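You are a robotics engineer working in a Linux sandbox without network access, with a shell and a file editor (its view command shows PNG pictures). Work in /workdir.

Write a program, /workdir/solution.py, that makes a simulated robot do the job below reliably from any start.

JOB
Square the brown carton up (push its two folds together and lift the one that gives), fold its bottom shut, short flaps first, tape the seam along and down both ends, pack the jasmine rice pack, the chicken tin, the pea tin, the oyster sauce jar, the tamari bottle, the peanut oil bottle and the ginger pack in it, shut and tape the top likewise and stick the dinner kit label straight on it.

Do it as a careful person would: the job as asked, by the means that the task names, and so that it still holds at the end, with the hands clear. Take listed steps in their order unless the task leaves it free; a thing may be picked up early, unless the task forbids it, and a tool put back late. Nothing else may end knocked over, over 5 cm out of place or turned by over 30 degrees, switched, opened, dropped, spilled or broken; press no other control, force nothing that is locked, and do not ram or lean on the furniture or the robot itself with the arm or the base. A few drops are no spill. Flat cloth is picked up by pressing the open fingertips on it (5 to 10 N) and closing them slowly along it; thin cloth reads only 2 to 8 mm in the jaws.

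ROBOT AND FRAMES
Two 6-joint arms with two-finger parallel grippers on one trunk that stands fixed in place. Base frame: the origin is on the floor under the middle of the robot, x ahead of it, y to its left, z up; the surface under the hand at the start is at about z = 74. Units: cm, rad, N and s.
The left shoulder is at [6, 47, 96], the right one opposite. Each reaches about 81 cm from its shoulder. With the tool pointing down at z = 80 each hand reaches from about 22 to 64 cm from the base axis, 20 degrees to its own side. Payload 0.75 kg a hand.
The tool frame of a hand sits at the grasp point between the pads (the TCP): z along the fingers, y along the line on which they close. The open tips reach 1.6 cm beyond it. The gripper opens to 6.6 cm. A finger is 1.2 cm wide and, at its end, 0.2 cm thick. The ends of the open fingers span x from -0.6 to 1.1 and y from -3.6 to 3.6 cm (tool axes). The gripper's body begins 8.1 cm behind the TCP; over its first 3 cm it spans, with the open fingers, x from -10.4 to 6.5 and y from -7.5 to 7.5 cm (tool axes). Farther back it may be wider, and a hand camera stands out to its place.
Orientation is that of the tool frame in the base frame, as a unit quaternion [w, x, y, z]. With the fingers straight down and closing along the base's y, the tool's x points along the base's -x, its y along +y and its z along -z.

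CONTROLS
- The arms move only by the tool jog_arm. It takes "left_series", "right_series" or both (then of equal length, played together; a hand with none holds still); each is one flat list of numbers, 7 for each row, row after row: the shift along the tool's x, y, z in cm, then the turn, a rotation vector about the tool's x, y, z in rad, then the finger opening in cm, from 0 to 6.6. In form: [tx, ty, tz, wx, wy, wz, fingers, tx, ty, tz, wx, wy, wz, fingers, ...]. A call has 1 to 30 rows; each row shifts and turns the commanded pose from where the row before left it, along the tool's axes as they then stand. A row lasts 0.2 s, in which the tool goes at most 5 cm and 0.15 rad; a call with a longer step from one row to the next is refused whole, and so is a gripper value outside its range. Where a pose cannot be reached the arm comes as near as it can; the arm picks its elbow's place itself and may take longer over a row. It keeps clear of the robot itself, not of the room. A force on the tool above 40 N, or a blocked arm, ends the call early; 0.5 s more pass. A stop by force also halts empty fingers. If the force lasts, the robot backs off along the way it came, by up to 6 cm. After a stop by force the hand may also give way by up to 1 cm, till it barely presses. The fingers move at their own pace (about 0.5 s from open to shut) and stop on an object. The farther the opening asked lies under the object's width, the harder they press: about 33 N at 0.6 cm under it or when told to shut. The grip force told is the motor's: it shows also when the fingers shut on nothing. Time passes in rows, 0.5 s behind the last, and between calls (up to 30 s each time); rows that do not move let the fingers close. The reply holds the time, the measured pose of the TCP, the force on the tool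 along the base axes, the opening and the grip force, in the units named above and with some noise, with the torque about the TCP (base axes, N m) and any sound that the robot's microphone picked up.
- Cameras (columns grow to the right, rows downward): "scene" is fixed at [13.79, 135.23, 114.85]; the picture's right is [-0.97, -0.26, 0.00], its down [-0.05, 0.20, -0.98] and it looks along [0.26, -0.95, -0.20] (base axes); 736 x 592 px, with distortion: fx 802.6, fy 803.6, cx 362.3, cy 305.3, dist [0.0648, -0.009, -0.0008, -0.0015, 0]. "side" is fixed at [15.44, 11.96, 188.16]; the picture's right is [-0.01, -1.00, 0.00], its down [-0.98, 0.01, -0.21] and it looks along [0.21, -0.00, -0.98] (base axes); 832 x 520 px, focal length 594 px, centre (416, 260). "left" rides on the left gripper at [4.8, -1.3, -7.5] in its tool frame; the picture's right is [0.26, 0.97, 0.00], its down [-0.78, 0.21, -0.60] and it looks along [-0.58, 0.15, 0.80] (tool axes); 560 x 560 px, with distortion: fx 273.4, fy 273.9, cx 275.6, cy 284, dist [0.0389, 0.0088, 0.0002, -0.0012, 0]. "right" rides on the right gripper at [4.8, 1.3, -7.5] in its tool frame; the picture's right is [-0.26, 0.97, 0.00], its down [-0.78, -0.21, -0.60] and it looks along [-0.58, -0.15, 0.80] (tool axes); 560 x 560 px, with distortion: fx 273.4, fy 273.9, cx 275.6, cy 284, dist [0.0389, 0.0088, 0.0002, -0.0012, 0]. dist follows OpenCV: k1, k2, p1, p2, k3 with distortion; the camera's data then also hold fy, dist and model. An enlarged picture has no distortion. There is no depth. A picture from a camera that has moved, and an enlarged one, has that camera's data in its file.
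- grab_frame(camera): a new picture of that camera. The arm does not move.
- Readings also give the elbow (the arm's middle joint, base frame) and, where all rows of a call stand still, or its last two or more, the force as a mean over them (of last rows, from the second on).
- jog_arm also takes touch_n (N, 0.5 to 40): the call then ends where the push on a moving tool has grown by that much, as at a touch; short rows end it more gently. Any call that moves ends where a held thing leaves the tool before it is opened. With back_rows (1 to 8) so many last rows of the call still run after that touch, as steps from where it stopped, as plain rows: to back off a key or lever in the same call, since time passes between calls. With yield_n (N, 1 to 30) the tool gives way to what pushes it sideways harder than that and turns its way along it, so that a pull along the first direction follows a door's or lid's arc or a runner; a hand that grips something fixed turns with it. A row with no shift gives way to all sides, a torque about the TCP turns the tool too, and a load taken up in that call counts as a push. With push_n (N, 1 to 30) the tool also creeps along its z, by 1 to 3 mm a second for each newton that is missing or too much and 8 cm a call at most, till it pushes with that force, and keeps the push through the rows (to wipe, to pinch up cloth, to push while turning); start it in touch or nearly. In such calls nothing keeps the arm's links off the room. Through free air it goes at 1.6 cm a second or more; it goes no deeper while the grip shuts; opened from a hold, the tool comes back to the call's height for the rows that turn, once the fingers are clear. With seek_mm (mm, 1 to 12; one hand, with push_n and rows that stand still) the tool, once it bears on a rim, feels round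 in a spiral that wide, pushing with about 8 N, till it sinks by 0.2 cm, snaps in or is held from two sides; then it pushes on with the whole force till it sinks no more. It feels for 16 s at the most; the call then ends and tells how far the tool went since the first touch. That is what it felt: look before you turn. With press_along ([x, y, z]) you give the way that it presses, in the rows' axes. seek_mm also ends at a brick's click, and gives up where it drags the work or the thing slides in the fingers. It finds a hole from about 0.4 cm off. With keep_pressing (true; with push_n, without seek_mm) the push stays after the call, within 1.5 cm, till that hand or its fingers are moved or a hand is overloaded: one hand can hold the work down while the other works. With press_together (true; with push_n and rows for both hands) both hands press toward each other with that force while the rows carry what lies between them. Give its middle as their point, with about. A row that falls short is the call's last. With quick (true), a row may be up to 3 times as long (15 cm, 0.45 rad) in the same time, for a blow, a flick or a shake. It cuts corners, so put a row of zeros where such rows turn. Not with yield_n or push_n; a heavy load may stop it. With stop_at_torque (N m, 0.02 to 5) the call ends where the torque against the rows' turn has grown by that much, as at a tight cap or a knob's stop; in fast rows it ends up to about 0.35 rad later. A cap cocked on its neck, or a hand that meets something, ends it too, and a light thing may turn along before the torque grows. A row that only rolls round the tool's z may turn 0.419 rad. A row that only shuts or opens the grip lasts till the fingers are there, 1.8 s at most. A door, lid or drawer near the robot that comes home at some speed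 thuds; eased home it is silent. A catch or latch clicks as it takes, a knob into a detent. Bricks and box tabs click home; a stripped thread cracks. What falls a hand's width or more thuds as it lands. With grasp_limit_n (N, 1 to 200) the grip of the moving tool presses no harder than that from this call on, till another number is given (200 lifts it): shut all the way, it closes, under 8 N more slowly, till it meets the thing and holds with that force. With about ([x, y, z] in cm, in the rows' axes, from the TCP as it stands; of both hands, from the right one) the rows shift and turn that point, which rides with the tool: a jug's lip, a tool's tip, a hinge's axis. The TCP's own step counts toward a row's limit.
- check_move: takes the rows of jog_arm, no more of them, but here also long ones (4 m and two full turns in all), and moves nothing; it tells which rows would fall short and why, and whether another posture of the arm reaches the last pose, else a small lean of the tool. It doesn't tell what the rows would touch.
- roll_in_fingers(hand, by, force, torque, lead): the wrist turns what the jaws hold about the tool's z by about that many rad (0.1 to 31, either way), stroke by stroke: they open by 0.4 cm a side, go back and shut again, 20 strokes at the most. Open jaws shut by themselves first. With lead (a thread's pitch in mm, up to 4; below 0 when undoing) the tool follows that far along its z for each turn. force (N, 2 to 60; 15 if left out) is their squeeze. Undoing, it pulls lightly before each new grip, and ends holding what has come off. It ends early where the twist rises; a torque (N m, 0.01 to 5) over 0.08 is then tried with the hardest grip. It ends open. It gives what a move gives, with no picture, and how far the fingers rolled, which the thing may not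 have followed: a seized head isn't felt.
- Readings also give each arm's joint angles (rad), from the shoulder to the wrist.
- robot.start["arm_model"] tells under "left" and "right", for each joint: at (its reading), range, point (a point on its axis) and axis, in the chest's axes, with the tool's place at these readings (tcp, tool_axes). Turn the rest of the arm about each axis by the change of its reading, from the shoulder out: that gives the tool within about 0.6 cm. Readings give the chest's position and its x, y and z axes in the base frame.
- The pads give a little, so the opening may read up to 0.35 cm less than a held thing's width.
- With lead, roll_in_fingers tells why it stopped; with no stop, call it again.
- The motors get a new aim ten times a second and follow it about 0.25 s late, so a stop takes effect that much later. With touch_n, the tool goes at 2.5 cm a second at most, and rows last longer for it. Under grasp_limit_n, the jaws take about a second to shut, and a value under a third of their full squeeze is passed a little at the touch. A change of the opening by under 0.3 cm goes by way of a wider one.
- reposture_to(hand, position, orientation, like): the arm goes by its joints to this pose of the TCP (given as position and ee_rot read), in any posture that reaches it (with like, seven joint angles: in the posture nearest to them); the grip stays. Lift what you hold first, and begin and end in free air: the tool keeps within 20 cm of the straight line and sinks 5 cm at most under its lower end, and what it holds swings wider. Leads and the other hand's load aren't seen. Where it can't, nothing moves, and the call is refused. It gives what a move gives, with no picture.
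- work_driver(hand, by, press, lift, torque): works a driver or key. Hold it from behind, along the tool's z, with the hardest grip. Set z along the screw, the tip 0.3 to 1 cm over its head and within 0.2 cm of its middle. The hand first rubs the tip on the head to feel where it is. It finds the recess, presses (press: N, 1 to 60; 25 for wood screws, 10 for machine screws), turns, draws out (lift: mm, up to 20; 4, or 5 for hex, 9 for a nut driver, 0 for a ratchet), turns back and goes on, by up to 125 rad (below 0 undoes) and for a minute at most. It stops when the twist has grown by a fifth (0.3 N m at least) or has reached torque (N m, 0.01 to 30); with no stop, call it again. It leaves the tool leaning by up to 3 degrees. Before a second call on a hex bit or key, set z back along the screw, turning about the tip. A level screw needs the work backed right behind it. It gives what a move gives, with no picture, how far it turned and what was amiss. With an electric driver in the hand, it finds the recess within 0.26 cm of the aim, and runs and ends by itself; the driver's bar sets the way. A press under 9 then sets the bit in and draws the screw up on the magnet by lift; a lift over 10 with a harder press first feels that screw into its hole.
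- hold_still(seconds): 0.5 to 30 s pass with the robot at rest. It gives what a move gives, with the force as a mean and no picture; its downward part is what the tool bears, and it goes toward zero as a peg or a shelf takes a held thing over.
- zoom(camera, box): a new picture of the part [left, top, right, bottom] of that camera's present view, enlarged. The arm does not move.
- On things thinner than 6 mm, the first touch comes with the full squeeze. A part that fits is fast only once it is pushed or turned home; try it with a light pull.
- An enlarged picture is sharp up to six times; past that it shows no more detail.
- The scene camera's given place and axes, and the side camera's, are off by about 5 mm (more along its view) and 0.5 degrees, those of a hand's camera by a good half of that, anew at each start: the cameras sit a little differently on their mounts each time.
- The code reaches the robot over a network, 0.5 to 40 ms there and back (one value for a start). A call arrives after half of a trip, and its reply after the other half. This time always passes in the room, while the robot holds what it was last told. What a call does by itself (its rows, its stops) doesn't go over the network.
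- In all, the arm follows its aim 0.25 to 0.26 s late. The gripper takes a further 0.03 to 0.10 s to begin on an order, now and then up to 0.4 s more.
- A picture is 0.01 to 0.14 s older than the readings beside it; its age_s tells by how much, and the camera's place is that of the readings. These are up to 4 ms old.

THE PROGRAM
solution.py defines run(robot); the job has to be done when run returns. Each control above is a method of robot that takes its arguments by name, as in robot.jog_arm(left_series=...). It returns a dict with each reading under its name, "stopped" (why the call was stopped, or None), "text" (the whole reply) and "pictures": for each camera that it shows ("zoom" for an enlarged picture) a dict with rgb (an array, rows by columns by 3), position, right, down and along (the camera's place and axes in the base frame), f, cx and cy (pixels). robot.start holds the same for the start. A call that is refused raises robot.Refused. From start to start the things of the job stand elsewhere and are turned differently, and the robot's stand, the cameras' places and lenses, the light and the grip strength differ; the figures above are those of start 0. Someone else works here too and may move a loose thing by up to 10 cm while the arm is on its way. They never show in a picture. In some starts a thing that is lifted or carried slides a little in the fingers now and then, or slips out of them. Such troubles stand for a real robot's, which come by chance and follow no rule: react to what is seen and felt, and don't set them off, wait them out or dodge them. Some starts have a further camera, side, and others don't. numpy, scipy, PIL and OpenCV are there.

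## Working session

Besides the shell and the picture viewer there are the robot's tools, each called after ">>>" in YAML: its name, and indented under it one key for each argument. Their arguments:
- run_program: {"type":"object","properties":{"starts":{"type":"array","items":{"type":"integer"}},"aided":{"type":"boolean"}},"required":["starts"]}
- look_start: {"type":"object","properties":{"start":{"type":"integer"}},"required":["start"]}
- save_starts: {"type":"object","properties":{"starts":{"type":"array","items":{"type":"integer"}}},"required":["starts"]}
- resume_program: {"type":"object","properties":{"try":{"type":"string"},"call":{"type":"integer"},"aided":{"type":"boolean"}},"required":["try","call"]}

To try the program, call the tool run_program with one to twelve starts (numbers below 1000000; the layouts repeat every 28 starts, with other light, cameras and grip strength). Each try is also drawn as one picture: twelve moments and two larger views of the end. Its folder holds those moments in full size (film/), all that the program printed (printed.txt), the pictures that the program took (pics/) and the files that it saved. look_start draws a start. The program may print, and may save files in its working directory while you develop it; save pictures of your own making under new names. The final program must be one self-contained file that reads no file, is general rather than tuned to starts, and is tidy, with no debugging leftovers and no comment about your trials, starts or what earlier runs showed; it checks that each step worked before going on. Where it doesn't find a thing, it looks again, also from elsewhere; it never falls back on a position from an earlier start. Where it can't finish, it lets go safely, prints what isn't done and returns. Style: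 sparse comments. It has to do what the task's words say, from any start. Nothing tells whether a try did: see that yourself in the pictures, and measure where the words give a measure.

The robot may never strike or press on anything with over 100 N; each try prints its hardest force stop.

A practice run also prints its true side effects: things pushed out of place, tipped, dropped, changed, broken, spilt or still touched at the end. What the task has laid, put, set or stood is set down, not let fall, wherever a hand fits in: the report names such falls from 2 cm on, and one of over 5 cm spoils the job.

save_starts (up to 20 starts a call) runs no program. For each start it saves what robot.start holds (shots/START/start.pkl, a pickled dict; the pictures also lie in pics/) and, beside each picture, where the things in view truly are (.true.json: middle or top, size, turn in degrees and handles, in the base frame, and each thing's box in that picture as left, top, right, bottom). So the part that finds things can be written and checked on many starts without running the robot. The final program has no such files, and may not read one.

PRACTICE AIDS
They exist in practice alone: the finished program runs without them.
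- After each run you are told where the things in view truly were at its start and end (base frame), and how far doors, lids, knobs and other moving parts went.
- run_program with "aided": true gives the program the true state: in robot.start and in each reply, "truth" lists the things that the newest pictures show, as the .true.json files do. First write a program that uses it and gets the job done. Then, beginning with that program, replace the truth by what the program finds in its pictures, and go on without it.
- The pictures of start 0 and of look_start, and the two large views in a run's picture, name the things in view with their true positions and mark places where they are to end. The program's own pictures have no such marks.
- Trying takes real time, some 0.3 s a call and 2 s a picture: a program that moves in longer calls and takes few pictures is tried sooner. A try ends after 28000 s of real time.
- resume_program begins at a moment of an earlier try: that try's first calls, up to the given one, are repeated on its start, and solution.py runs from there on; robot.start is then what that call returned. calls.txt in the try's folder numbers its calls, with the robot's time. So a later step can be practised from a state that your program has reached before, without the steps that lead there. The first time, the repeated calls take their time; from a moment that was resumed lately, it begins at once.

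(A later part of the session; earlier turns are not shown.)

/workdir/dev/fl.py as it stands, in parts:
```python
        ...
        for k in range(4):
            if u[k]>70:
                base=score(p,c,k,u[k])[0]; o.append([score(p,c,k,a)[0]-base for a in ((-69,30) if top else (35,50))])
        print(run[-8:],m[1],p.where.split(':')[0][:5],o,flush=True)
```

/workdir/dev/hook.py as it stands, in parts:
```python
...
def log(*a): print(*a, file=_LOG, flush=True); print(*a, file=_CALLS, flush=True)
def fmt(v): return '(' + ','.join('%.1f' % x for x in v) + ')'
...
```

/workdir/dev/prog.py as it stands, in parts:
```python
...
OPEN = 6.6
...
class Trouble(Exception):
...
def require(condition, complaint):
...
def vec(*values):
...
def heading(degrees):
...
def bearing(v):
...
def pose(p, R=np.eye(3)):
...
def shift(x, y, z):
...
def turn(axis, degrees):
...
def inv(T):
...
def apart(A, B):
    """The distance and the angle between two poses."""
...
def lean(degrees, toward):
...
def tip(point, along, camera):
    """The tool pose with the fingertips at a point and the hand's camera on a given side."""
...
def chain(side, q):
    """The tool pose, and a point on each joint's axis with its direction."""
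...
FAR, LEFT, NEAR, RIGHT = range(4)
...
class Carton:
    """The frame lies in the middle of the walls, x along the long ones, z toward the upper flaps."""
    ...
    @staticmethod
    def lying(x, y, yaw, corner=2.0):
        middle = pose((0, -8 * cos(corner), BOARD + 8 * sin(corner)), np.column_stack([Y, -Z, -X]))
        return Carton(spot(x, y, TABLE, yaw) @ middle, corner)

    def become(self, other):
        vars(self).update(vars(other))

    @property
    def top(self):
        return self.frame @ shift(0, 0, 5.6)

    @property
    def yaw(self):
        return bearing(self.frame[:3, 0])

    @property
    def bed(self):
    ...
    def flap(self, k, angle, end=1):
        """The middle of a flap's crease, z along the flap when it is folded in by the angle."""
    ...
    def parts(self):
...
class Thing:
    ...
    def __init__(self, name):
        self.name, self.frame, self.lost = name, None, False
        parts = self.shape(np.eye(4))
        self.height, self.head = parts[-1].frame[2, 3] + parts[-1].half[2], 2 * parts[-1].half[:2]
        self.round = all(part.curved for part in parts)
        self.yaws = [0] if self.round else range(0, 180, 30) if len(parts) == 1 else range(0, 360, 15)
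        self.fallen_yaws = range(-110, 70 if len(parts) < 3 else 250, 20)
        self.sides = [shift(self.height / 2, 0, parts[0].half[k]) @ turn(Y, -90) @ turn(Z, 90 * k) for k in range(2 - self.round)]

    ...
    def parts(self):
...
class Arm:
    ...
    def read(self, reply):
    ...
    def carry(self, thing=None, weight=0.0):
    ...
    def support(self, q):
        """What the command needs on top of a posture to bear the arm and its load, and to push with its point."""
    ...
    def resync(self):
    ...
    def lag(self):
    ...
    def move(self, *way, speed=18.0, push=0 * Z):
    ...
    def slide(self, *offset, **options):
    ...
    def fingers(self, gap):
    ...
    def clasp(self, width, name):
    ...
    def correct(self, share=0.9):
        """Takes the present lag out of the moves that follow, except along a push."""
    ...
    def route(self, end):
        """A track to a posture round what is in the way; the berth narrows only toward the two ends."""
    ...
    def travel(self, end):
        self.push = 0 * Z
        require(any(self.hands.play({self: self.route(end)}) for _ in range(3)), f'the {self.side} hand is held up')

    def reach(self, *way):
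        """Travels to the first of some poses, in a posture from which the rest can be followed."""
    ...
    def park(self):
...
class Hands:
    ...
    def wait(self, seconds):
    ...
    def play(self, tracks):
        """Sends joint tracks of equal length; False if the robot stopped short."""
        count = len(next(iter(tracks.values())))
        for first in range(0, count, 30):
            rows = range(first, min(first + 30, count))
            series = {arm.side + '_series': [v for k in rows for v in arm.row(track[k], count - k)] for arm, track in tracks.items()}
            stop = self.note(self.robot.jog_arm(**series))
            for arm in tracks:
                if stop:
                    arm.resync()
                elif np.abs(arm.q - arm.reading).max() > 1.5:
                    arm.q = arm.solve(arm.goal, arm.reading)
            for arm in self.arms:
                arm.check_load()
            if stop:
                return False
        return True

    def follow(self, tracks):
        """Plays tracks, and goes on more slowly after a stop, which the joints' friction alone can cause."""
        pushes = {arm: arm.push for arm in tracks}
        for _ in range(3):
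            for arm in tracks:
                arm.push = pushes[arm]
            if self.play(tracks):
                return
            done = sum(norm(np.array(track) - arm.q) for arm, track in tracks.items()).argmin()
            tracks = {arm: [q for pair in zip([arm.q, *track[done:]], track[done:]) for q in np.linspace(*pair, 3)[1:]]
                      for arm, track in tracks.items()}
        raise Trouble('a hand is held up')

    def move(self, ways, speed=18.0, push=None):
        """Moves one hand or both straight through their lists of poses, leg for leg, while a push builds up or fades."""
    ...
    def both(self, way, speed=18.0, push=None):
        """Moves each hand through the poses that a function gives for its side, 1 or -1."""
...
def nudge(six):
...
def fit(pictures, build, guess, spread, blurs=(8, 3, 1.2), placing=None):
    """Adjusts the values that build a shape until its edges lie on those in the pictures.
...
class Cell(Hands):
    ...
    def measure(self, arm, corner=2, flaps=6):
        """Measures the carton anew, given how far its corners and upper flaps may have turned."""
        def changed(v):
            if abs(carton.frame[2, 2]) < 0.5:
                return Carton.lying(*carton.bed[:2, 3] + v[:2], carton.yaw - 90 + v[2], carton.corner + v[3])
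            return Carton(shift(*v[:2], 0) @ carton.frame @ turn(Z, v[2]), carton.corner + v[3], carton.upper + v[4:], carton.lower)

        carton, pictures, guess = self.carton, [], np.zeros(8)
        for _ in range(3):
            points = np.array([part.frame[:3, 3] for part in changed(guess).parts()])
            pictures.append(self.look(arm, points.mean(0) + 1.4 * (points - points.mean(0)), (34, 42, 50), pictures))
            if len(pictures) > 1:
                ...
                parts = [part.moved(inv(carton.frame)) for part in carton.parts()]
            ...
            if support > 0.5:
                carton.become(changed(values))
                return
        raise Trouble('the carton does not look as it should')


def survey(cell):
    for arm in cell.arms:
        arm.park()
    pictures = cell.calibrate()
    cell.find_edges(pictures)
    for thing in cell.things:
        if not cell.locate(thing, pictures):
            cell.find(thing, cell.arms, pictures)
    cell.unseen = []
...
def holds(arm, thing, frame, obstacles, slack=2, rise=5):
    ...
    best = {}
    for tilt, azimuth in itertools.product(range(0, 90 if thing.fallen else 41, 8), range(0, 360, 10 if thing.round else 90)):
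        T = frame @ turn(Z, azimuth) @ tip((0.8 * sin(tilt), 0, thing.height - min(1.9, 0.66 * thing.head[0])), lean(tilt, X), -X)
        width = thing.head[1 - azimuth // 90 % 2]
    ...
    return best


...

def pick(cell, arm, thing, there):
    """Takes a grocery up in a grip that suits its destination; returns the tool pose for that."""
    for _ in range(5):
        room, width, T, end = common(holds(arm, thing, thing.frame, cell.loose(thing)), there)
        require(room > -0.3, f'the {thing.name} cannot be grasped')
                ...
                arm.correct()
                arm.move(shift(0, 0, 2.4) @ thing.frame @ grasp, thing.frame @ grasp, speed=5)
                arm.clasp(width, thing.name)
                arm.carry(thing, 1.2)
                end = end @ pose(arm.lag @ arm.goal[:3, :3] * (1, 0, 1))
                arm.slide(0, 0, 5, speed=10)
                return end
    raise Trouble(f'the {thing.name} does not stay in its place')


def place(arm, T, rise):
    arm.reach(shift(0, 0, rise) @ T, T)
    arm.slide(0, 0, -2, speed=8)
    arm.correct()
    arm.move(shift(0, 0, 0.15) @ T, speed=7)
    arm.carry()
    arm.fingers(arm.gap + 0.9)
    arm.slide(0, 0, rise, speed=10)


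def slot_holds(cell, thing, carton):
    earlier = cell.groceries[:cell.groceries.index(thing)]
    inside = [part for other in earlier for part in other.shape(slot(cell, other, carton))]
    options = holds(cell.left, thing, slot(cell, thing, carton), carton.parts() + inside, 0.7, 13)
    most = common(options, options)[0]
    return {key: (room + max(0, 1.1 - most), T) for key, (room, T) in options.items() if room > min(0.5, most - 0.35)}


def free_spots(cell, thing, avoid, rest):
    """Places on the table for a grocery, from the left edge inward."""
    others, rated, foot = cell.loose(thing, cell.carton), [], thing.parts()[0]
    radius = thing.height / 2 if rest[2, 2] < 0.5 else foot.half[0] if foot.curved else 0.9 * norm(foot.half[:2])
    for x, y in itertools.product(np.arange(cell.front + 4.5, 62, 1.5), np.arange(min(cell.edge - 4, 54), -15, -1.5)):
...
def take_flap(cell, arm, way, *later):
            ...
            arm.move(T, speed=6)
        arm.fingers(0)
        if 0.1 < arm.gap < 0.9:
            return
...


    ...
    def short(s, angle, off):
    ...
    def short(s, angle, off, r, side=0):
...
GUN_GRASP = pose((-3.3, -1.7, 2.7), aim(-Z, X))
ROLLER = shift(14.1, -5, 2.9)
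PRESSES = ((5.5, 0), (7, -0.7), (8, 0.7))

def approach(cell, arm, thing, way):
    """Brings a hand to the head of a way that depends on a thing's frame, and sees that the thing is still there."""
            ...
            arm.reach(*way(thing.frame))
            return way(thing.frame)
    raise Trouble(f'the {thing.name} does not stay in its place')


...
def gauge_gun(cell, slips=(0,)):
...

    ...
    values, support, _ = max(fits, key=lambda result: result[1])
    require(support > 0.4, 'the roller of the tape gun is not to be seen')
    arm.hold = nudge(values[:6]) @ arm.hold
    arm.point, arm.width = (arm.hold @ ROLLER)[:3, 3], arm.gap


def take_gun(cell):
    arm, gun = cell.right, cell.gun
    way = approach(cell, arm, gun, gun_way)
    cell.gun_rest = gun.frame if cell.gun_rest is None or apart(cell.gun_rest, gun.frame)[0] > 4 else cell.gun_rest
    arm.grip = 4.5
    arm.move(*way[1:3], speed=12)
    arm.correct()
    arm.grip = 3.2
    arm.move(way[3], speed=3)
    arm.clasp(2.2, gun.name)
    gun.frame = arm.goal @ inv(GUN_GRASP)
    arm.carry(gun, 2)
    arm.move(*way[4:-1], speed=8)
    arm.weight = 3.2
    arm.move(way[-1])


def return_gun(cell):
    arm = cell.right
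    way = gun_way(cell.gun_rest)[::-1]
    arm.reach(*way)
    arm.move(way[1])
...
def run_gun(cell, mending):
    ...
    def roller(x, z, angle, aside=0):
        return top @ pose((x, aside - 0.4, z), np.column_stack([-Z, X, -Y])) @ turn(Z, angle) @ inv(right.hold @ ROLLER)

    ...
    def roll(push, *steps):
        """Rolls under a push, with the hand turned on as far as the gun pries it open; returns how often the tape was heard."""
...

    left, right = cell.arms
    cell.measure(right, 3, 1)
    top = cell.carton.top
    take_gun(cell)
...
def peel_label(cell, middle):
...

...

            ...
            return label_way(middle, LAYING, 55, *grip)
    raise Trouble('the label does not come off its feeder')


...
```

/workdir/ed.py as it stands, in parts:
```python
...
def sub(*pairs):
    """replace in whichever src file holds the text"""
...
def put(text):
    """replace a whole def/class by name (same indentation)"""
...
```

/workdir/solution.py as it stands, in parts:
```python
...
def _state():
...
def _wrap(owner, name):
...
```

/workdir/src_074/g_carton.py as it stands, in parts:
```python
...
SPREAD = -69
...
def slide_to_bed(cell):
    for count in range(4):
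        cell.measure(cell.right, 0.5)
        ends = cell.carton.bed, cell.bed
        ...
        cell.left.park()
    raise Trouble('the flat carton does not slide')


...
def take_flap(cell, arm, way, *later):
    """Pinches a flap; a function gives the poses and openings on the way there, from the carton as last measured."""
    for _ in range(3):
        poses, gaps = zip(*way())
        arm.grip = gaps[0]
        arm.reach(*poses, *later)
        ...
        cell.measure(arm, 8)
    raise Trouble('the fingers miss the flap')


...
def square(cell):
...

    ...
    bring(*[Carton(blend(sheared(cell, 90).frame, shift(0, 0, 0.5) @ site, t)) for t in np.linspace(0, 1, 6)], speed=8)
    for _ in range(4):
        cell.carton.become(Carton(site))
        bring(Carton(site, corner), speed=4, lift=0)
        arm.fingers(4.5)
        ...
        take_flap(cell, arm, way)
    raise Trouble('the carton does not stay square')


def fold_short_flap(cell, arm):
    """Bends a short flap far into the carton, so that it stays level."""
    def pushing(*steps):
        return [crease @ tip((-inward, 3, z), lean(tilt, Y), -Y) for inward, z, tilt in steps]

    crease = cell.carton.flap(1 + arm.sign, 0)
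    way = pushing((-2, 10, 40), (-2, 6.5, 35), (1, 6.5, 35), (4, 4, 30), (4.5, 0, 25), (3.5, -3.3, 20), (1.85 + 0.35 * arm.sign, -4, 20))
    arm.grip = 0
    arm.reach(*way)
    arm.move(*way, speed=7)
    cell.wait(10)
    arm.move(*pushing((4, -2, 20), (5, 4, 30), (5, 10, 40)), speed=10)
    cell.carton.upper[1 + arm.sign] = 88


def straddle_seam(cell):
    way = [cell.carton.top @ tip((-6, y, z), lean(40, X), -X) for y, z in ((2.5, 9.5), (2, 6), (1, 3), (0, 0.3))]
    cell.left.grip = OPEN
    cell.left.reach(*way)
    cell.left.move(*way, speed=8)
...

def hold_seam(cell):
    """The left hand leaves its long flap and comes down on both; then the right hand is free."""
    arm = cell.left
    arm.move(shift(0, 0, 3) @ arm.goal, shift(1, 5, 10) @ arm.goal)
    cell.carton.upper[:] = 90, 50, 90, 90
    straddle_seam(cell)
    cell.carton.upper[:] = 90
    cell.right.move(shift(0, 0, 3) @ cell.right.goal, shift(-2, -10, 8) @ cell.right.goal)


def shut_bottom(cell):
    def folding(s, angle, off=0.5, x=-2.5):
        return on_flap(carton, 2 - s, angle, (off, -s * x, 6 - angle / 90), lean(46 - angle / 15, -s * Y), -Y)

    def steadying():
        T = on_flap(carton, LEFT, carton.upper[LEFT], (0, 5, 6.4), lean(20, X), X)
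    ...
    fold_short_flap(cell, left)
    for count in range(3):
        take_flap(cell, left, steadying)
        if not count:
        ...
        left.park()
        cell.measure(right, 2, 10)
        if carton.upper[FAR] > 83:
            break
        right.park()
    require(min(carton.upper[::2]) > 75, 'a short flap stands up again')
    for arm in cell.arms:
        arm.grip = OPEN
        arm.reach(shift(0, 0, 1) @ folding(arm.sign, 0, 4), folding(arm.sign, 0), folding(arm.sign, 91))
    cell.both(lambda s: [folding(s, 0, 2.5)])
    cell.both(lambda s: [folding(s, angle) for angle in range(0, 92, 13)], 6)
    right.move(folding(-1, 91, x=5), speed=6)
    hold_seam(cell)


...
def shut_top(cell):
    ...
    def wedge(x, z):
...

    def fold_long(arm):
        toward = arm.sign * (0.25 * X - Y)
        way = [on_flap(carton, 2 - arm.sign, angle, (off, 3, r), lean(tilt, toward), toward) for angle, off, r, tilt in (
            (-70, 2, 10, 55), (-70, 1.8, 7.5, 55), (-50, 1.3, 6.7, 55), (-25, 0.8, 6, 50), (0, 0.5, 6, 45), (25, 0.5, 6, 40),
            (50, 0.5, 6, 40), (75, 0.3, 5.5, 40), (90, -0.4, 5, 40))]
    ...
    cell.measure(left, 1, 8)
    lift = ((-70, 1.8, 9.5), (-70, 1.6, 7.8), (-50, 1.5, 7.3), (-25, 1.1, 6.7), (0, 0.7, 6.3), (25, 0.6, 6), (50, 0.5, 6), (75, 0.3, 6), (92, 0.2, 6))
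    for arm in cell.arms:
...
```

```bash
cd /workdir; cat ed.py; sed -n 1,40p src/a_kin.py; cat dry.sh; sed -n 1,60p dev/dry2.py | cut -c1-220
```

```text
import glob
def sub(*pairs):
    """replace in whichever src file holds the text"""
    for a,b in zip(pairs[::2],pairs[1::2]):
        F=[f for f in sorted(glob.glob('/workdir/src/?_*.py')) if a in open(f).read()]
        if not F: print('NOT FOUND:',a[:70])
        for f in F: s=open(f).read(); open(f,'w').write(s.replace(a,b))
def put(text):
    """replace a whole def/class by name (same indentation)"""
    import re
    text=text.strip('\n')+'\n'; head=re.match(r'( *)(def|class) \w+[(:]',text); ind=head.group(1)
    for f in sorted(glob.glob('/workdir/src/?_*.py')):
        s=open(f).read(); m=re.search('^'+re.escape(head.group(0)),s,re.M)
        if m:
            e=re.compile(r'\n+(?= {0,%d}\S)|\n*\Z'%len(ind)).search(s,m.end())
            open(f,'w').write(s[:m.start()]+text.rstrip('\n')+s[e.start():]); return
    print('NOT FOUND:',head.group(0))
"""Sets up a carton, packs a dinner kit in it, tapes it shut and labels it."""
import contextlib
import itertools

import cv2
import numpy as np
from scipy.spatial.transform import Rotation

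X, Y, Z = np.eye(3)
TABLE = 74.0
OPEN = 6.6
SIDES = ('left', 'right')


class Trouble(Exception):
    pass


def require(condition, complaint):
    if not condition:
        raise Trouble(complaint)


# ---- Geometry ----

def vec(*values):
    return np.array(values, float)


def norm(v):
    return np.linalg.norm(v, axis=-1)


def unit(v):
    v = np.asarray(v, float)
    return v / (norm(v)[..., None] + 1e-12)


def sin(degrees):
    return np.sin(np.radians(degrees))
#!/bin/bash
# dry.sh starts... : compact dry run on two cores
cd /workdir/dev; python3 -c "import vt"; A=("$@"); n=$((${#A[@]}/2))
python3 dry2.py ${A[@]:0:$n} > /tmp/d0.txt 2>&1 & sleep 2; python3 dry2.py ${A[@]:$n} > /tmp/d1.txt 2>&1; wait
grep -hv "^    " /tmp/d0.txt /tmp/d1.txt | sed -E 's/^([0-9]+):( [0-9]+)+ /\1:/; s/\| [0-9]+s .*/ok/' | cut -c1-200 | tr '\n' ' '
"""kinematic dry run of the whole job with perception stubbed: python3 dev/dry2.py [-v] starts"""
from vt import *
import prog,layouts,traceback
from mock import Mock
V='-v' in sys.argv; N=next((int(a[2:]) for a in sys.argv if a[:2]=='-n'),99); tiles=[]

def plot(c,k,F0):
    z=3.4; im=np.full((230,400,3),255,np.uint8); px=lambda p:np.int32(np.stack([210-z*np.array(p)[...,1],230-z*(np.array(p)[...,0]-14)],-1))
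    def poly(p): return cv2.convexHull(px(apply(p.frame,p.half*([(cos(a),sin(a),s) for a in range(0,360,30) for s in(-1,1)] if p.curved else list(itertools.product((-1,1),repeat=3))))))
    for p in F0[1]:
        if clearance([p],[block((0,-99,70),(99,99,83))])<0: cv2.fillConvexPoly(im,poly(p),(235,225,210))
    cv2.polylines(im,[px([[c.front,-60],[c.front,c.edge],[90,c.edge]])],False,(0,0,0))
    for p in F0[2]: cv2.polylines(im,[poly(p)],True,(160,90,0))
    for i,(t,F) in enumerate(zip(c.things,F0[0])):
        for p in t.parts(): cv2.polylines(im,[poly(p)],True,(0,130,0))
        cv2.line(im,px(F[:2,3]),px(t.frame[:2,3]),(255,0,0)); cv2.putText(im,str(i),px(F[:2,3])+(-4,4),0,.4,(0,0,255))
    cv2.putText(im,str(k),(370,20),0,.6,(0,0,0)); im[-1]=im[:,-1]=0; tiles.append(im); sheet(tiles,min(4,len(tiles)))

def fake_survey(c):
    T=layouts.load(c.robot.k); t=T['brown carton']; c.carton=Carton.lying(*t['centre'][:2],t['yaw']+90)
    for a in c.arms: a.park()
    for a in c.arms*('-s' in sys.argv): c.overview(a); c.tour(a,apply(c.carton.bed,(0,-8,0)))
    for th in c.groceries: th.frame=tpose(T,th.name) if th.name in T else spot(60,30,74,0)
    c.feeder.frame=tpose(T,'dinner kit label'); x,y=c.feeder.frame[:2,3]; c.gun.frame=spot(x-22,y-3,74,0); c.unseen=[]
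    c.edge=max(y+84,max(th.frame[1,3] for th in c.groceries)+4); c.front=min(31.5,max(21.5,x-43))
    f=f'/workdir/data/lay{c.robot.k}.pkl'
    if os.path.exists(f):
        d=pickle.load(open(f,'rb')); c.edge,c.front=d['edge'],d['front']
        for th in c.things: th.frame=d[th.name]
prog.survey=fake_survey
class P:
    def __init__(s,a): s.place=a.at@MOUNT[a.side]; s.rgb=0; V and 'tape_gaps' in str(traceback.extract_stack()) and print('eye',apply(inv(a.hands.carton.top),s.place[:3,3]))
    hsv=project=lambda s,x:x
    pick=lambda s,i,x:x
def pic(c,a,*k): c.wait(.5); c.robot.pics+=1; return P(a)
Cell.picture=pic
Cell.sight=lambda c,t,a:(pic(c,a),0)[1]
prog.fit=lambda P,b,g,*a:(vec(*g),len(g)!=4,100)
Arm.clasp=lambda a,w,n:a.fingers(w)
_r=Arm.reach
def reach(a,*way):
    r=a.entry(way)[0]
    if r<.07:
        print('room %.2f'%r,traceback.extract_stack()[-2][1:3],a.side)
        for T in way*bool(r<=0): print('   %.1f'%stretch(a.side,T),postures(a.side,T)[:1])
    _r(a,*way)
Arm.reach=reach
exec(open('/workdir/dev/stubs.py').read())
for k in map(int,[a for a in sys.argv[1:] if a[0]!='-']):
    m=Mock(k); m.k=k; c=Cell(m); o=f'{k}:'; t0=time.time(); W={}
    def watch():
        L,R=(arm_parts(s,m.q[s],m.g[s]) for s in SIDES); loose=[p for t in c.things if all(t is not a.held and (t.frame is None or norm(t.frame[:2,3]-m.T[a.side][:2,3])>(5 if t in c.groceries else 12)) for a in c.arms) f
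        for n,g in(('hh',clearance(L,R)),('plat',clearance(L+R,FURNITURE[:1])),('thing',clearance(L+R,loose))): W[n]=min(W.get(n,(9,0)),(g,[x.lineno for x in traceback.extract_stack()[1:3]]))
    if V: m.watch=watch
    for n,f in list(steps(c))[:N]:
        t=m.t; W.clear()
        if n=='make room': choose_sites(c); F0=[t.frame for t in c.things],workroom(c),c.carton.parts()
        try: f(c)
        except Trouble as e: o+=f' FAIL {n}: {e} '+str([(x.name,x.lineno) for x in traceback.extract_tb(e.__traceback__)[1:-1]]); break
        o+=f' {m.t-t:.0f}'+''.join(f'[{n} {a} {b:.1f} {l}]' for a,(b,l) in W.items() if b<(0 if a=='thing' else .7))
```

```bash
cd /workdir; cat dev/stubs.py; cat > /tmp/e1.py <<'E'
from ed import *
sub('''        raise Trouble(complaint)

''','''        raise Trouble(complaint)


def tries(count, complaint):
    yield from range(count)
    raise Trouble(complaint)

''')
sub('''    @property
    def goal(self):''','''    def anchor(self):
        """Names the commanded pose outright, since it is not known after a row has fallen short."""
        robot, s = self.hands.robot, -self.sign
        with contextlib.suppress(robot.Refused):
            self.read(robot.reposture_to(hand=self.side, position=self.sent[:3, 3].tolist(),
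                                         orientation=np.roll(Rotation.from_matrix(self.sent[:3, :3]).as_quat(), 1).tolist(),
                                         like=np.insert(self.reading * (s, 1, 1, s, 1, s), 2, 0).tolist()))

    @property
    def goal(self):''',
'''                if stop:
                    arm.resync()
                elif''','''                if stop:
                    arm.resync()
                    if 'out of reach' in stop:
                        arm.anchor()
                elif''')
E
PYTHONPATH=. python3 /tmp/e1.py; cp dev/extra.py /tmp/extra_keep.py; cat > dev/extra.py <<'E'
def survey(c):
    a=c.left
    def show(w): log(w, R.n, R.last['time'], fmt(a.lag), np.round(1000*(a.q-a.reading)))
    a.park(); show('park'); c.right.park()
    for T in (tip((40,20,100),lean(20,X),-X), tip((34,8,101),lean(45,-Y),Y), tip((50,40,90),lean(40,X),-X)):
        a.reach(T); show('reach')
        a.resync(); a.sent=shift(1,1,2)@a.sent@turn(X,4)
        a.resync(); t=time.time()
        s=-a.sign
        try:
            r=R.reposture_to(hand=a.side, position=a.sent[:3,3].tolist(), orientation=np.roll(Rotation.from_matrix(a.sent[:3,:3]).as_quat(),1).tolist(), like=np.insert(a.reading*(s,1,1,s,1,s),2,0).tolist()); a.read(r); log(r['time'],r['text'][:300].replace('\n',' | '))
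        except R.Refused as e: log('refused',e)
        show('anchored'); a.park(); show('park')
    for q in (vec(-.5,.4,1.2,1.4,.3,.3),vec(-.3,.5,1.0,-1.5,.3,1.7)):
        a.travel(q); show('before flip'); q=q*(1,1,1,1,-1,1); T=chain('left',q+a.support(q))[0]; s=-1
        try:
            r=R.reposture_to(hand=a.side, position=T[:3,3].tolist(), orientation=np.roll(Rotation.from_matrix(T[:3,:3]).as_quat(),1).tolist(), like=np.insert(q*(s,1,1,s,1,s),2,0).tolist()); a.read(r); a.q=q; a.sent=T; log(r['time'])
        except R.Refused as e: log('refused',e)
        show('flipped'); a.park(); show('park')
    raise ValueError
E
python3 build.py 1
```

```text
_t=Arm.travel
def _tr(a,end):
    try: _t(a,end)
    except Trouble:
        O=a.hands.obstacles(a); print('travel',a.q,end,len(O))
        for q in a.track([a.q,end])[::3]+[end]: c=clearances(a.parts(q),O); print('  ',chain(a.side,q)[0][:3,3],{int(j):round(float(c[j]),1) for j in np.flatnonzero(c<2)})
        raise
Arm.travel=_tr
_n=Hands.note
def _note(c,r): c.heard+='rip rip'; return _n(c,r)
Hands.note=_note
if '-r' in sys.argv:
    _p=prog.place
    def _pl(a,T,r): t=a.held; _p(a,T,r); print('placed',a.side,t.name,t.frame[:2,3])
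    prog.place=_pl
    _f=prog.free_spots
    def _fs(c,t,*a):
        r=_f(c,t,*a); h=holds(c.left,t,t.frame,c.loose(t)); print('  spots',t.name,len(r),'here %.1f'%common(h,h)[0],[f[:2,3].tolist() for f in r[:5]]); return r
    prog.free_spots=_fs
_k=[0]
def _ts(c): _k[0]+=1; c.look(c.right,apply(c.carton.top,[(11,0,-2),(11,1,-2)])); c.look(c.left,apply(c.carton.top,[(-11,0,-2),(-11,1,-2)])); return [1,1,_k[0]%2==0]
prog.tape_shares=_ts
prog.refine=lambda p,s,f,*a:(f,1)
_fi=Arm.fingers
Arm.fingers=lambda a,g:_fi(a,g or .3)
```

>>> run_program:
  starts: [11]
  aided: true

```text
start 11: the program ran to its end; ended at 44 s after 18 calls; force stops 0; side effects: none; picture: runs/075_start11/film.png
truly, at the start (base frame, cm): brown carton middle [44.7, 3.0, 74.2], turned -90.0 degrees; jasmine rice pack middle [63.1, 40.1, 78.4], turned 44.0 degrees; brown carton inside top [39.7, 3.0, 82.3], turned -90.0 degrees; chicken tin middle [67.0, 31.3, 77.0], turned -23.0 degrees; pea tin middle [49.8, 39.2, 77.7], turned -85.0 degrees; oyster sauce jar middle [44.4, 18.0, 77.3], turned 44.0 degrees; tamari bottle middle [32.7, 41.6, 78.5], turned -122.0 degrees; peanut oil bottle middle [66.8, 15.3, 78.0], turned 63.0 degrees; ginger pack middle [28.3, 33.0, 77.0], turned -78.0 degrees; dinner kit label middle [66.7, -36.0, 81.5], turned -90.0 degrees; brown carton back bottom flap middle [35.1, -13.0, 75.1], turned to 0.0 degrees (shut 90.0, open 0.0); brown carton front bottom flap middle [35.1, 3.0, 74.2], turned to 0.0 degrees (shut 90.0, open 0.0); brown carton back wall middle [44.7, -13.0, 75.1], turned to 178.0 degrees (shut 90.0, open 0.0); brown carton left bottom flap middle [35.5, 6.0, 74.8], turned to 0.0 degrees (shut 90.0, open 0.0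); brown carton left wall middle [44.7, 6.0, 74.8], turned to 2.0 degrees (shut 90.0, open 0.0); brown carton back top flap middle [54.3, -13.0, 75.1], turned to 0.0 degrees (shut 90.0, open 0.0)
truly, at the end (base frame, cm): brown carton middle [44.7, 3.0, 74.2], turned -90.0 degrees; jasmine rice pack middle [63.1, 40.1, 78.4], turned 44.0 degrees; brown carton inside top [39.7, 3.0, 82.3], turned -90.0 degrees; chicken tin middle [67.0, 31.3, 77.0], turned -23.0 degrees; pea tin middle [49.8, 39.2, 77.7], turned -85.0 degrees; oyster sauce jar middle [44.4, 18.0, 77.3], turned 44.0 degrees; tamari bottle middle [32.7, 41.6, 78.5], turned -122.0 degrees; peanut oil bottle middle [66.8, 15.3, 78.0], turned 63.0 degrees; ginger pack middle [28.3, 33.0, 77.0], turned -78.0 degrees; dinner kit label middle [66.7, -36.0, 81.5], turned -90.0 degrees; red tape gun middle [46.1, -38.6, 76.9], turned 10.0 degrees; knob bezel middle [41.7, 58.7, 74.4], turned -90.0 degrees; stove knob middle [49.7, 59.2, 75.4], turned -60.0 degrees; knob bezel middle [41.7, 66.7, 74.4], turned -90.0 degrees; brown carton right bottom flap middle [35.5, -16.0, 74.5], turned to -0.0 degrees (shut 90.0, open 0.0); igniter cap middle [57.2, 59.2, 75.5], turned -90.0 degrees
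truly, parts that move: brown carton back bottom flap turns from 90 (shut) to 0 (open) degrees: 0 at the start, 0 to 0 on the way, 0 at the end; brown carton front bottom flap turns from 90 (shut) to 0 (open) degrees: 0 at the start, 0 to 0 on the way, 0 at the end; brown carton back wall turns from 90 (shut) to 0 (open) degrees: 178 at the start, 178 to 178 on the way, 178 at the end; brown carton left bottom flap turns from 90 (shut) to 0 (open) degrees: 0 at the start, 0 to 0 on the way, 0 at the end; brown carton left wall turns from 90 (shut) to 0 (open) degrees: 2 at the start, 2 to 2 on the way, 2 at the end; brown carton back top flap turns from 90 (shut) to 0 (open) degrees: 0 at the start, 0 to 0 on the way, 0 at the end; brown carton left top flap turns from 90 (shut) to 0 (open) degrees: 0 at the start, 0 to 0 on the way, 0 at the end; brown carton front top flap turns from 90 (shut) to 0 (open) degrees: 0 at the start, 0 to 0 on the way, 0 at the end
```

```bash
cd /workdir; cat runs/075*/log.txt | cut -c1-330
```

```text
park 1 1.4 (0.3,-0.1,0.1) [  6. -13.  13.  -8.  -6.   8.]
reach 3 6.0 (0.1,0.0,-0.1) [-4. -5.  5.  3. -3. -3.]
6.8 time: 6.8 | left_position: [39.86, 19.93, 101.54] | left_ee_rot: [0.173, -0.001, 0.985, 0.0] | left_contact_force: [1.9, -2.1, 1.1] | left_wrist_torque: [0.02, 0.09, 0.0] | left_finger_gap: 6.62 | left_grip_force: 0.0 | left_joint angles: [0.787, 0.093, 0.0, 1.644, -0.265, 1.168, 0.864] | left_elbow: [12.02, 40.91,
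anchored 4 6.0 (0.0,-0.2,0.1) [ 3. -2.  4. -1.  0.  2.]
park 5 8.7 (-0.0,-0.2,0.3) [ 5. -1. 10.  1. -9.  5.]
reach 6 12.4 (-0.1,0.0,0.0) [ 2.  3. -3. -3.  3.  4.]
13.2 time: 13.2 | left_position: [33.99, 8.92, 102.4] | left_ee_rot: [0.272, 0.652, 0.654, -0.27] | left_contact_force: [-0.6, 0.6, -1.3] | left_wrist_torque: [-0.05, -0.07, 0.07] | left_finger_gap: 6.62 | left_grip_force: 0.0 | left_joint angles: [0.709, 0.073, 0.0, 1.801, 0.785, 0.859, -1.265] | left_elbow: [12.03, 41
anchored 7 12.4 (0.0,-0.0,0.1) [0. 0. 2. 1. 0. 0.]
park 8 16.9 (-0.1,-0.0,-0.0) [ 1.  4. -4.  1.  1. -4.]
reach 9 18.8 (-0.1,0.1,-0.2) [  2.  -3.  -3. -31.  -3.  36.]
19.6 time: 19.6 | left_position: [49.01, 40.03, 91.09] | left_ee_rot: [0.34, -0.001, 0.941, 0.002] | left_contact_force: [-2.8, 2.4, -1.1] | left_wrist_torque: [-0.11, -0.19, -0.13] | left_finger_gap: 6.62 | left_grip_force: 0.1 | left_joint angles: [0.229, 0.066, 0.0, 2.194, -0.642, 0.253, 0.806] | left_elbow: [13.68, 
anchored 10 18.8 (-0.1,-0.0,-0.1) [  0.  -1.  -2.  12.   0. -13.]
park 11 21.5 (0.2,0.2,0.1) [-6. -1.  4. -1.  3.  1.]
before flip 12 25.7 (-0.1,-0.0,0.3) [  1.   4.  -1. -14.   0.   5.]
27.1
flipped 13 25.7 (0.1,0.2,0.2) [  1.   4.  -1.   4. -14.  -4.]
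park 14 32.4 (0.1,-0.0,0.2) [ 3. -1.  6. -4. -2.  1.]
before flip 15 36.8 (-0.2,0.0,0.2) [ 0.  8. -7.  1. -2.  0.]
38.1
flipped 16 36.8 (-0.1,-0.1,0.2) [  0.   4.   0.  13.  -7. -16.]
park 17 43.5 (0.1,0.2,0.1) [-13.  -1.   4.   6.  -1. -14.]
FAIL 0 find everything ValueError() [('attempt', 1887)]
```

```bash
cd /workdir; cp /tmp/extra_keep.py dev/extra.py; cat > /tmp/e2.py <<'E'
from ed import *
sub('''        require(any(self.hands.play({self: self.route(end)}) for _ in range(3)),''','''        require(any(self.hands.play({self: self.route(end)}) for _ in range(4)),''',
'''        for _ in range(3):
            for arm in tracks:
                arm.push = pushes[arm]''','''        for _ in tries(3, 'a hand is held up'):
            for arm in tracks:
                arm.push = pushes[arm]''','''        raise Trouble('a hand is held up')
''','',
'''        for _ in range(3):
            points = np.array([part.frame''','''        for _ in tries(3, 'the carton does not look as it should'):
            points = np.array([part.frame''',
'''                carton.become(changed(values))
                return
        raise Trouble('the carton does not look as it should')
''','''                carton.become(changed(values))
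                return pictures

    def flaps_down(self, pictures, flaps, others):
        """Whether some upper flaps look more like lying level than like standing at other angles."""
        def evidence(k, angle):
            _, support, count = fit(pictures, lambda v: Carton(c.frame, c.corner, np.where(np.arange(4) == k, v, c.upper), c.lower).parts(),
                                    [angle], [8], (8, 4, 2))
            return (support - 0.5) * count / len(pictures)

        c = self.carton
        return all(evidence(k, angle) < evidence(k, 90) + 7 for k in flaps for angle in others)
''',
# groceries
'''thing.height - min(1.9, 0.66 * thing.head[0]))''','''thing.height - thing.bite)''',
'''        self.round = all(part.curved for part in parts)
''','''        self.round, self.bite = all(part.curved for part in parts), 1.9 if len(parts) < 3 else 1.45
''',
'''    for _ in range(5):
        room, width, T, end''','''    for _ in tries(5, f'the {thing.name} does not stay in its place'):
        room, width, T, end''',
'''                arm.clasp(width, thing.name)
''','''                require(arm.lag[2] < 0.9, f'a finger came down on the {thing.name}')
                arm.clasp(width, thing.name)
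''',
'''                return end
    raise Trouble(f'the {thing.name} does not stay in its place')
''','''                return end
''',
'''    for _ in range(4):
        arm.grip = OPEN
        arm.reach(*way(thing.frame))''','''    for _ in tries(4, f'the {thing.name} does not stay in its place'):
        arm.grip = OPEN
        arm.reach(*way(thing.frame))''','''            return way(thing.frame)
    raise Trouble(f'the {thing.name} does not stay in its place')
''','''            return way(thing.frame)
''',
'''    for count in range(4):
        cell.measure(cell.right, 0.5)''','''    for count in tries(5, 'the flat carton does not slide'):
        cell.measure(cell.right, 0.5)''','''    raise Trouble('the flat carton does not slide')
''','',
'''    for _ in range(3):
        poses, gaps''','''    for _ in tries(3, 'the fingers miss the flap'):
        poses, gaps''','''    raise Trouble('the fingers miss the flap')
''','',
'''    for _ in range(4):
        cell.carton.become(Carton(site))''','''    for _ in tries(4, 'the carton does not stay square'):
        cell.carton.become(Carton(site))''','''    raise Trouble('the carton does not stay square')
''','',
'''    for _ in range(3):
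        way = approach(cell, arm, feeder''','''    for _ in tries(3, 'the label does not come off its feeder'):
        way = approach(cell, arm, feeder''','''    raise Trouble('the label does not come off its feeder')
''','',
# tape
'''    require(support > 0.4, 'the roller of the tape gun is not to be seen')
    arm.hold = nudge(values[:6]) @ arm.hold
''','''    arm.hold = nudge(values[:6] * (support > 0.25)) @ arm.hold
''',
'PRESSES = ((5.5, 0), (7, -0.7), (8, 0.7))','PRESSES = ((6, 0), (7.5, 0.6), (8, -0.7))',
)
put('''
def place(arm, T, rise):
    """Sets a grocery down, a little to one side if it meets something on the way."""
    def lower(T):
        arm.move(shift(0, 0, rise - 2) @ T, speed=8)
        arm.correct()
        for z in np.linspace(rise - 2, 0.15, rise // 2)[1:]:
            arm.move(shift(0, 0, z) @ T, speed=7)
            if arm.lag[2] > 1.1:
                break
        return z + arm.lag[2] < 1.8

    arm.reach(shift(0, 0, rise) @ T, T)
    for count in tries(5, f'the {arm.held.name} cannot be set down'):
        aside = bool(count) * heading(bearing(T[:3, 0]) + (0, 0, 180, 90, 270)[count])
        if lower(pose(aside) @ T):
            break
        arm.move(shift(0, 0, rise) @ T, speed=10)
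    arm.carry()
    arm.fingers(arm.gap + 0.9)
    arm.slide(0, 0, rise, speed=10)
''')
put('''
def fold_short_flap(cell, arm):
    """Bends a short flap far into the carton, so that it stays level."""
    def pushing(*steps):
        return [crease @ tip((-inward, 3 + drift * (z < 5), z), lean(tilt, Y), -Y) for inward, z, tilt in steps]

    crease = cell.carton.flap(1 + arm.sign, 0)
    for drift in (0, 1, -1):
        way = pushing((-2, 10, 40), (-2, 6.5, 35), (1, 6.5, 35), (4, 4, 30), (4.5, 0, 25), (3.5, -3.3, 20), (1.85 + 0.35 * arm.sign, -4, 20))
        arm.grip = 0
        arm.reach(*way)
        arm.move(*way, speed=7)
        jammed = arm.lag[2] > 2.5
        cell.wait(0.5 if jammed else 10)
        arm.move(*pushing((4, -2, 20), (5, 4, 30), (5, 10, 40))[int(jammed):], speed=10)
        if not jammed:
            break
    cell.carton.upper[1 + arm.sign] = 88
''')
put('''
def hold_seam(cell):
    """The left hand leaves its long flap and comes down on both, which frees the right hand; False if one gets away."""
    arm = cell.left
    arm.move(shift(0, 0, 3) @ arm.goal, shift(1, 5, 10) @ arm.goal)
    cell.carton.upper[:] = 90, 50, 90, 90
    straddle_seam(cell)
    cell.carton.upper[:] = 90
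    cell.right.move(shift(0, 0, 3) @ cell.right.goal, shift(-2, -10, 8) @ cell.right.goal)
    if cell.flaps_down(cell.measure(cell.right, 3, 1), (LEFT, RIGHT), (SPREAD, 30, 50)):
        return True
    arm.slide(0, 0, 12, speed=8)
    cell.carton.upper[1::2] = 30
    return False
''')
sub('''    cell.measure(right, 3, 1)
    top = cell.carton.top''','''    top = cell.carton.top''',
'''            straddle_seam(cell)
        run_gun''','''            straddle_seam(cell)
            cell.measure(cell.right, 3, 1)
        run_gun''',
'''    for count in range(3):
        take_flap(cell, left, steadying)''','''    for count in tries(3, 'a short flap stands up again'):
        take_flap(cell, left, steadying)''',
'''        cell.measure(right, 2, 10)
        if carton.upper[FAR] > 83:
            break
        right.park()
    require(min(carton.upper[::2]) > 75, 'a short flap stands up again')
    for arm in cell.arms:
        arm.grip = OPEN
        arm.reach(shift(0, 0, 1) @ folding(arm.sign, 0, 4), folding(arm.sign, 0), folding(arm.sign, 91))
    cell.both(lambda s: [folding(s, 0, 2.5)])
    cell.both(lambda s: [folding(s, angle) for angle in range(0, 92, 13)], 6)
    right.move(folding(-1, 91, x=5), speed=6)
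    hold_seam(cell)
''','''        if cell.flaps_down(cell.measure(right, 2, 10), (FAR, NEAR), (10, 35, 55)) and carton.upper[FAR] > 83 - 4 * count:
            break
        right.park()
    for _ in tries(3, 'the long flaps do not stay down'):
        for arm in cell.arms:
            arm.grip = OPEN
            arm.reach(shift(0, 0, 1) @ folding(arm.sign, 0, 4), folding(arm.sign, 0), folding(arm.sign, 91))
        cell.both(lambda s: [folding(s, 0, 2.5)])
        cell.both(lambda s: [folding(s, angle) for angle in range(0, 92, 13)], 6)
        right.move(folding(-1, 91, x=5), speed=6)
        if hold_seam(cell):
            return
''',
'''(-70, 2, 10, 55), (-70, 1.8, 7.5, 55), (-50, 1.3, 6.7, 55),''','''(-70, 2.4, 10, 55), (-70, 2.2, 7.1, 55), (-50, 1.6, 6.2, 55),''')
s=open('src/g_carton.py').read()
i=s.index("    lift = ((-70, 1.8, 9.5)")
s=s[:i]+'''    for _ in tries(3, 'the short flaps do not stay down'):
        fold_short()
        if cell.flaps_down(cell.measure(right, 1, 4), (FAR, NEAR), (SPREAD, -40, 0, 30)):
            break
        left.move(wedge(0, 11))
        carton.upper[::2] = 0
    for _ in tries(3, 'the long flaps do not stay down'):
        fold_long(right)
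        left.slide(0, 0, 8.6)
        fold_long(left)
        if hold_seam(cell):
            return
        left.park()
'''
s=s.replace('''    def fold_long(arm):''','''    def fold_short():
        """Lifts and folds both short flaps; the open left hand then keeps them down, a finger on each."""
        lift = ((-70, 2.6, 9.5), (-70, 2.7, 7.4), (-50, 2.6, 6.3), (-25, 1.5, 5.8), (0, 0.7, 6), (25, 0.6, 6), (50, 0.5, 6), (75, 0.3, 6), (92, 0.2, 6))
        for arm in cell.arms:
            arm.grip = 0
            arm.reach(shift(0, 0, 3) @ short(arm.sign, *lift[0]), *[short(arm.sign, *step) for step in lift])
        cell.both(lambda s: [short(s, *step) for step in lift], 8)
        left.move(wedge(-8, 8))
        left.fingers(OPEN)
        cell.move({left: [wedge(*xz) for xz in ((-7.5, 6.5), (-4, 5.5), (-1.5, 2.5), (-0.8, 1.2), (0, 0.3), (0, -1.6))],
                   right: [short(-1, 100, 0.2, 5.5, -4)]}, 6)
        right.move(short(-1, 90, 6, 6, -6), short(-1, 90, 9, 6, -16))
        carton.upper[::2] = 95

    def fold_long(arm):''')
open('src/g_carton.py','w').write(s)
sub('''top @ pose((x, aside - 0.4, z)''','''top @ pose((x, aside - np.interp(x, (7, 12), (0.1, 0.4)), z)''')
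E
PYTHONPATH=. python3 /tmp/e2.py; grep -n "FAR, LEFT" src/*.py; echo "Cell.flaps_down=lambda c,*a:(_k2.__setitem__(0,_k2[0]+1),_k2[0]%2==0)[1]
_k2=[0]" >> dev/stubs.py; ./dry.sh 0 2 3 4 5 6 7 8
```

```text
src/b_shapes.py:102:FAR, LEFT, NEAR, RIGHT = range(4)
0:ok 2:ok 3:ok 4:ok 5:ok 6:ok 7:ok 8:ok 
```

```bash
cd /workdir; cat > /tmp/e3.py <<'E'
from ed import *
sub('''                arm.move(shift(0, 0, 2.4) @ thing.frame @ grasp, thing.frame @ grasp, speed=5)
                require(arm.lag[2] < 0.9, f'a finger came down on the {thing.name}')
''','''                straddle(arm, thing, grasp)
''','''def pick(cell, arm''','''def straddle(arm, thing, grasp):
    """Lowers the open fingers round a grocery, a little to one side if a finger comes down on it."""
    for aside in (0, 0.5, -1):
        thing.frame = pose(aside * arm.goal[:3, 1]) @ thing.frame
        arm.move(shift(0, 0, 2.4) @ thing.frame @ grasp, thing.frame @ grasp, speed=5)
        if arm.lag[2] < 0.7:
            return


def pick(cell, arm''')
put('''
def take_gun(cell):
    arm, gun = cell.right, cell.gun
    for _ in tries(3, 'the fingers miss the tape gun'):
        way = approach(cell, arm, gun, gun_way)
        cell.gun_rest = gun.frame if cell.gun_rest is None or apart(cell.gun_rest, gun.frame)[0] > 4 else cell.gun_rest
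        arm.grip = 4.5
        arm.move(*way[1:3], speed=12)
        arm.correct()
        arm.grip = 3.2
        arm.move(way[3], speed=3)
        if arm.clasp(2.2):
            break
        arm.fingers(4.5)
        arm.move(*way[2::-1], speed=8)
    gun.frame = arm.goal @ inv(GUN_GRASP)
    arm.carry(gun, 2)
    arm.move(*way[4:-1], speed=8)
    arm.weight = 3.2
    arm.move(way[-1])
''')
put('''
    def clasp(self, width):
        self.fingers(0)
        return max(0.1, width - 0.7) < self.gap < width + 0.6
''')
sub("                arm.clasp(width, thing.name)\n","                require(arm.clasp(width), f'the fingers missed the {thing.name}')\n",
'''        arm.fingers(0)
        if 0.1 < arm.gap < 0.9:''','''        if arm.clasp(0.3):''')
E
PYTHONPATH=. python3 /tmp/e3.py; sed -i 's/^Arm.clasp=.*/Arm.clasp=lambda a,w:(a.fingers(w),True)[1]/' dev/dry2.py; ./dry.sh 9 16 18 20 21 22 23 26; cd dev; python3 dry2.py -v 3 | cut -c1-900; sed -i 's/((-69,30) if top else (35,50))/((-69,30,50) if k%2 else (10,35,55))/; s/if u\[k\]>70:/if u[k]>70 and (k%2 or u[1]<70):/' fl.py; python3 fl.py | sed 's/.start//; s/[][,]//g' | paste - - | column -t -s $'\t'
```

```text
9:ok 16:ok 18:ok 20:ok 21:ok 22:ok 23:ok 26:ok 3: 4 102 26 27 22[stand it up plat -2.2 [1430, 1416]] 21 153 216 0 46 31 29 30[pack the chicken tin thing -1.3 [1895, 1269]] 27[pack the pea tin thing -0.0 [1895, 1269]] 22 24 22[pack the peanut oil bottle thing -0.3 [1895, 1269]] 24 107 232[tape the top plat -1.0 [1804, 1774]] 58[stick the label on hh 0.7 [1864, 1852]] | 1221s 681 calls 80 pics cpu 24bash: column: command not found
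```

```bash
cd /workdir/dev; python3 fl.py | sed 's/.start//; s/[][,]//g' | paste - - - ; sed -n '1416p;1430p;1774p;1852p' prog.py; grep -n "FURNITURE =" -A3 prog.py; grep -n "def arm_parts" -A12 prog.py;  grep -n "def hand_parts" -A12 prog.py
```

```text
41 240 shut_ -34 -23 -12 -23 -19 -14	41 254 tape -2 -2 -3 -10 -5 -4	41 549 tape -23 -13 -9 -56 -17 7
10 210 shut_ -36 -23 -12 -31 -20 -13	10 224 tape -3 -3 -4 -12 -1 -3	10 504 tape -18 -18 -14 -10 -11 -9
11 183 shut_ -34 -17 -13 -25 -19 -14	11 200 tape -22 -13 12 -39 -7 20	12 245 shut_ -3 12 2 -22 -19 -15
13 257 shut_ -34 -25 -13 -27 -19 -12	13 271 tape -4 -4 -6 -15 -8 -6	13 524 tape -25 -13 -10 -51 -16 9
13 613 tape -29 -27 -23 -30 2 4	13 691 tape -28 -25 -21 -33 4 3	14 216 shut_ -41 -24 -12 -22 -16 -12
14 230 tape -32 -34 -19 -13 -2 -2	14 321 tape -19 -21 -8 -26 -11 -9	15 225 shut_ -37 -25 -14 -26 -17 -12
15 239 tape -26 -30 -14 -15 -1 -4	17 241 shut_ -40 -18 -12 -23 -17 -12	17 255 tape -27 -31 -19 -11 -7 -3
17 508 tape -19 -19 -14 -9 -10 -9	19 225 shut_ -34 -23 -12 -26 -19 -13	19 239 tape 2 0 0 -12 -11 -8
19 513 tape -17 -17 -14 -15 -11 -7	19 592 tape -24 -23 -12 -22 -2 -3	19 670 tape -25 -24 -12 -23 -2 -5
24 225 shut_ -28 -22 -12 -25 -17 -11	24 239 tape -26 -36 -18 -13 -7 -4	24 491 tape -16 -16 -10 -12 -12 -7
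25 252 shut_ -26 -14 -4 -19 -20 -14	25 266 tape -23 -25 -10 -14 -4 -6	25 540 tape -17 -18 -13 -14 -13 -11
25 618 tape -28 -27 -13 -21 -3 -6	25 696 tape -28 -26 -14 -19 -4 -4	27 226 shut_ -34 -19 -13 -21 -21 -13
27 240 tape -1 -2 -3 -12 -8 -7	27 573 tape -17 -18 -15 -17 -15 -11	
        if arm.clasp(0.3):
    take_flap(cell, arm, way, shift(0, 0, 14) @ pinch(carton, FAR))
        if roll(force * X, *[near(-12.4, z, aside) for z in (-1.2, -2.3, -3.4, -4.5)]):
        left.move(pressing(x, 0), speed=2, push=-6 * Z)
278:FURNITURE = [block((-30, -70, 60), (18.7, 70, 84)), block((20, -120, 60), (120, 120, TABLE))]
279-FURNITURE += [drum(pose(SHOULDER[side]), 8, -14, 4, None) for side in SIDES]
280-OUTSKIRTS = [block((65, -120, TABLE), (120, 120, 110))] + [block((15, 58 * s, TABLE), (65, 120 * s, 88)) for s in (-1, 1)]
281-UNSEEN = block((20, -70, TABLE), (90, 70, 86))
268:def arm_parts(side, q, gap):
269-    T, points, axes = chain(side, q)
270-    links = [drum(pose(points[k], aim(points[k + 1] - points[k], axes[1])), 4, start, 33, None) for k, start in ((1, 16), (2, -4))]
271-    return hand_parts(T, gap) + links
272-
273-
274-def block(low, high):
275-    return Part(np.eye(4), low, high)
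276-
277-
278-FURNITURE = [block((-30, -70, 60), (18.7, 70, 84)), block((20, -120, 60), (120, 120, TABLE))]
279-FURNITURE += [drum(pose(SHOULDER[side]), 8, -14, 4, None) for side in SIDES]
280-OUTSKIRTS = [block((65, -120, TABLE), (120, 120, 110))] + [block((15, 58 * s, TABLE), (65, 120 * s, 88)) for s in (-1, 1)]
260:def hand_parts(T, gap):
261-    slices = ((-0.6, 1, 0.6, 1.6, 0), (-1.2, 1.5, 1.4, 0, -2), (-2, 2.1, 2.2, -2, -4), (-2.8, 2.8, 2.5, -4, -7.7))
262-    fingers = [Part(T, (back, s * gap / 2, top), (front, s * (gap / 2 + thick), bottom))
263-               for s in (-1, 1) for back, front, thick, top, bottom in slices]
264-    return fingers + [Part(T, (-3.6, -7.5, -7.7), (3, 7.5, -10.6)), Part(T, (3, -3.5, -7.6), (7.5, 3.5, -12)),
265-                      Part(T, (-10.9, -2.5, -10.6), (3.5, 2.5, -14.6)), drum(T, 4, -23, -10.6, None)]
266-
267-
268-def arm_parts(side, q, gap):
269-    T, points, axes = chain(side, q)
270-    links = [drum(pose(points[k], aim(points[k + 1] - points[k], axes[1])), 4, start, 33, None) for k, start in ((1, 16), (2, -4))]
271-    return hand_parts(T, gap) + links
272-
```

```bash
cd /workdir; PYTHONPATH=. python3 -c "
from ed import *
sub('evidence(k, 90) + 7 for','evidence(k, 90) + (5, 11)[k % 2] for')"
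cat >> dev/extra.py <<'E'
@_wrap(Cell, 'flaps_down')
def _(old, c, p, flaps, others):
    n = len(_ALL); r = old(c, p, flaps, others); e = [(f[1] - .5) * f[2] / len(p) for f in _ALL[n:]]; log('  flaps', R.n, r, [round(a - b) for a, b in zip(e[::2], e[1::2])], _state().split(' C(')[0]); return r
E
python3 build.py; python3 -m pyflakes solution.py 2>/dev/null | grep -v "redefinition" | head
```

```text
(no output)
```

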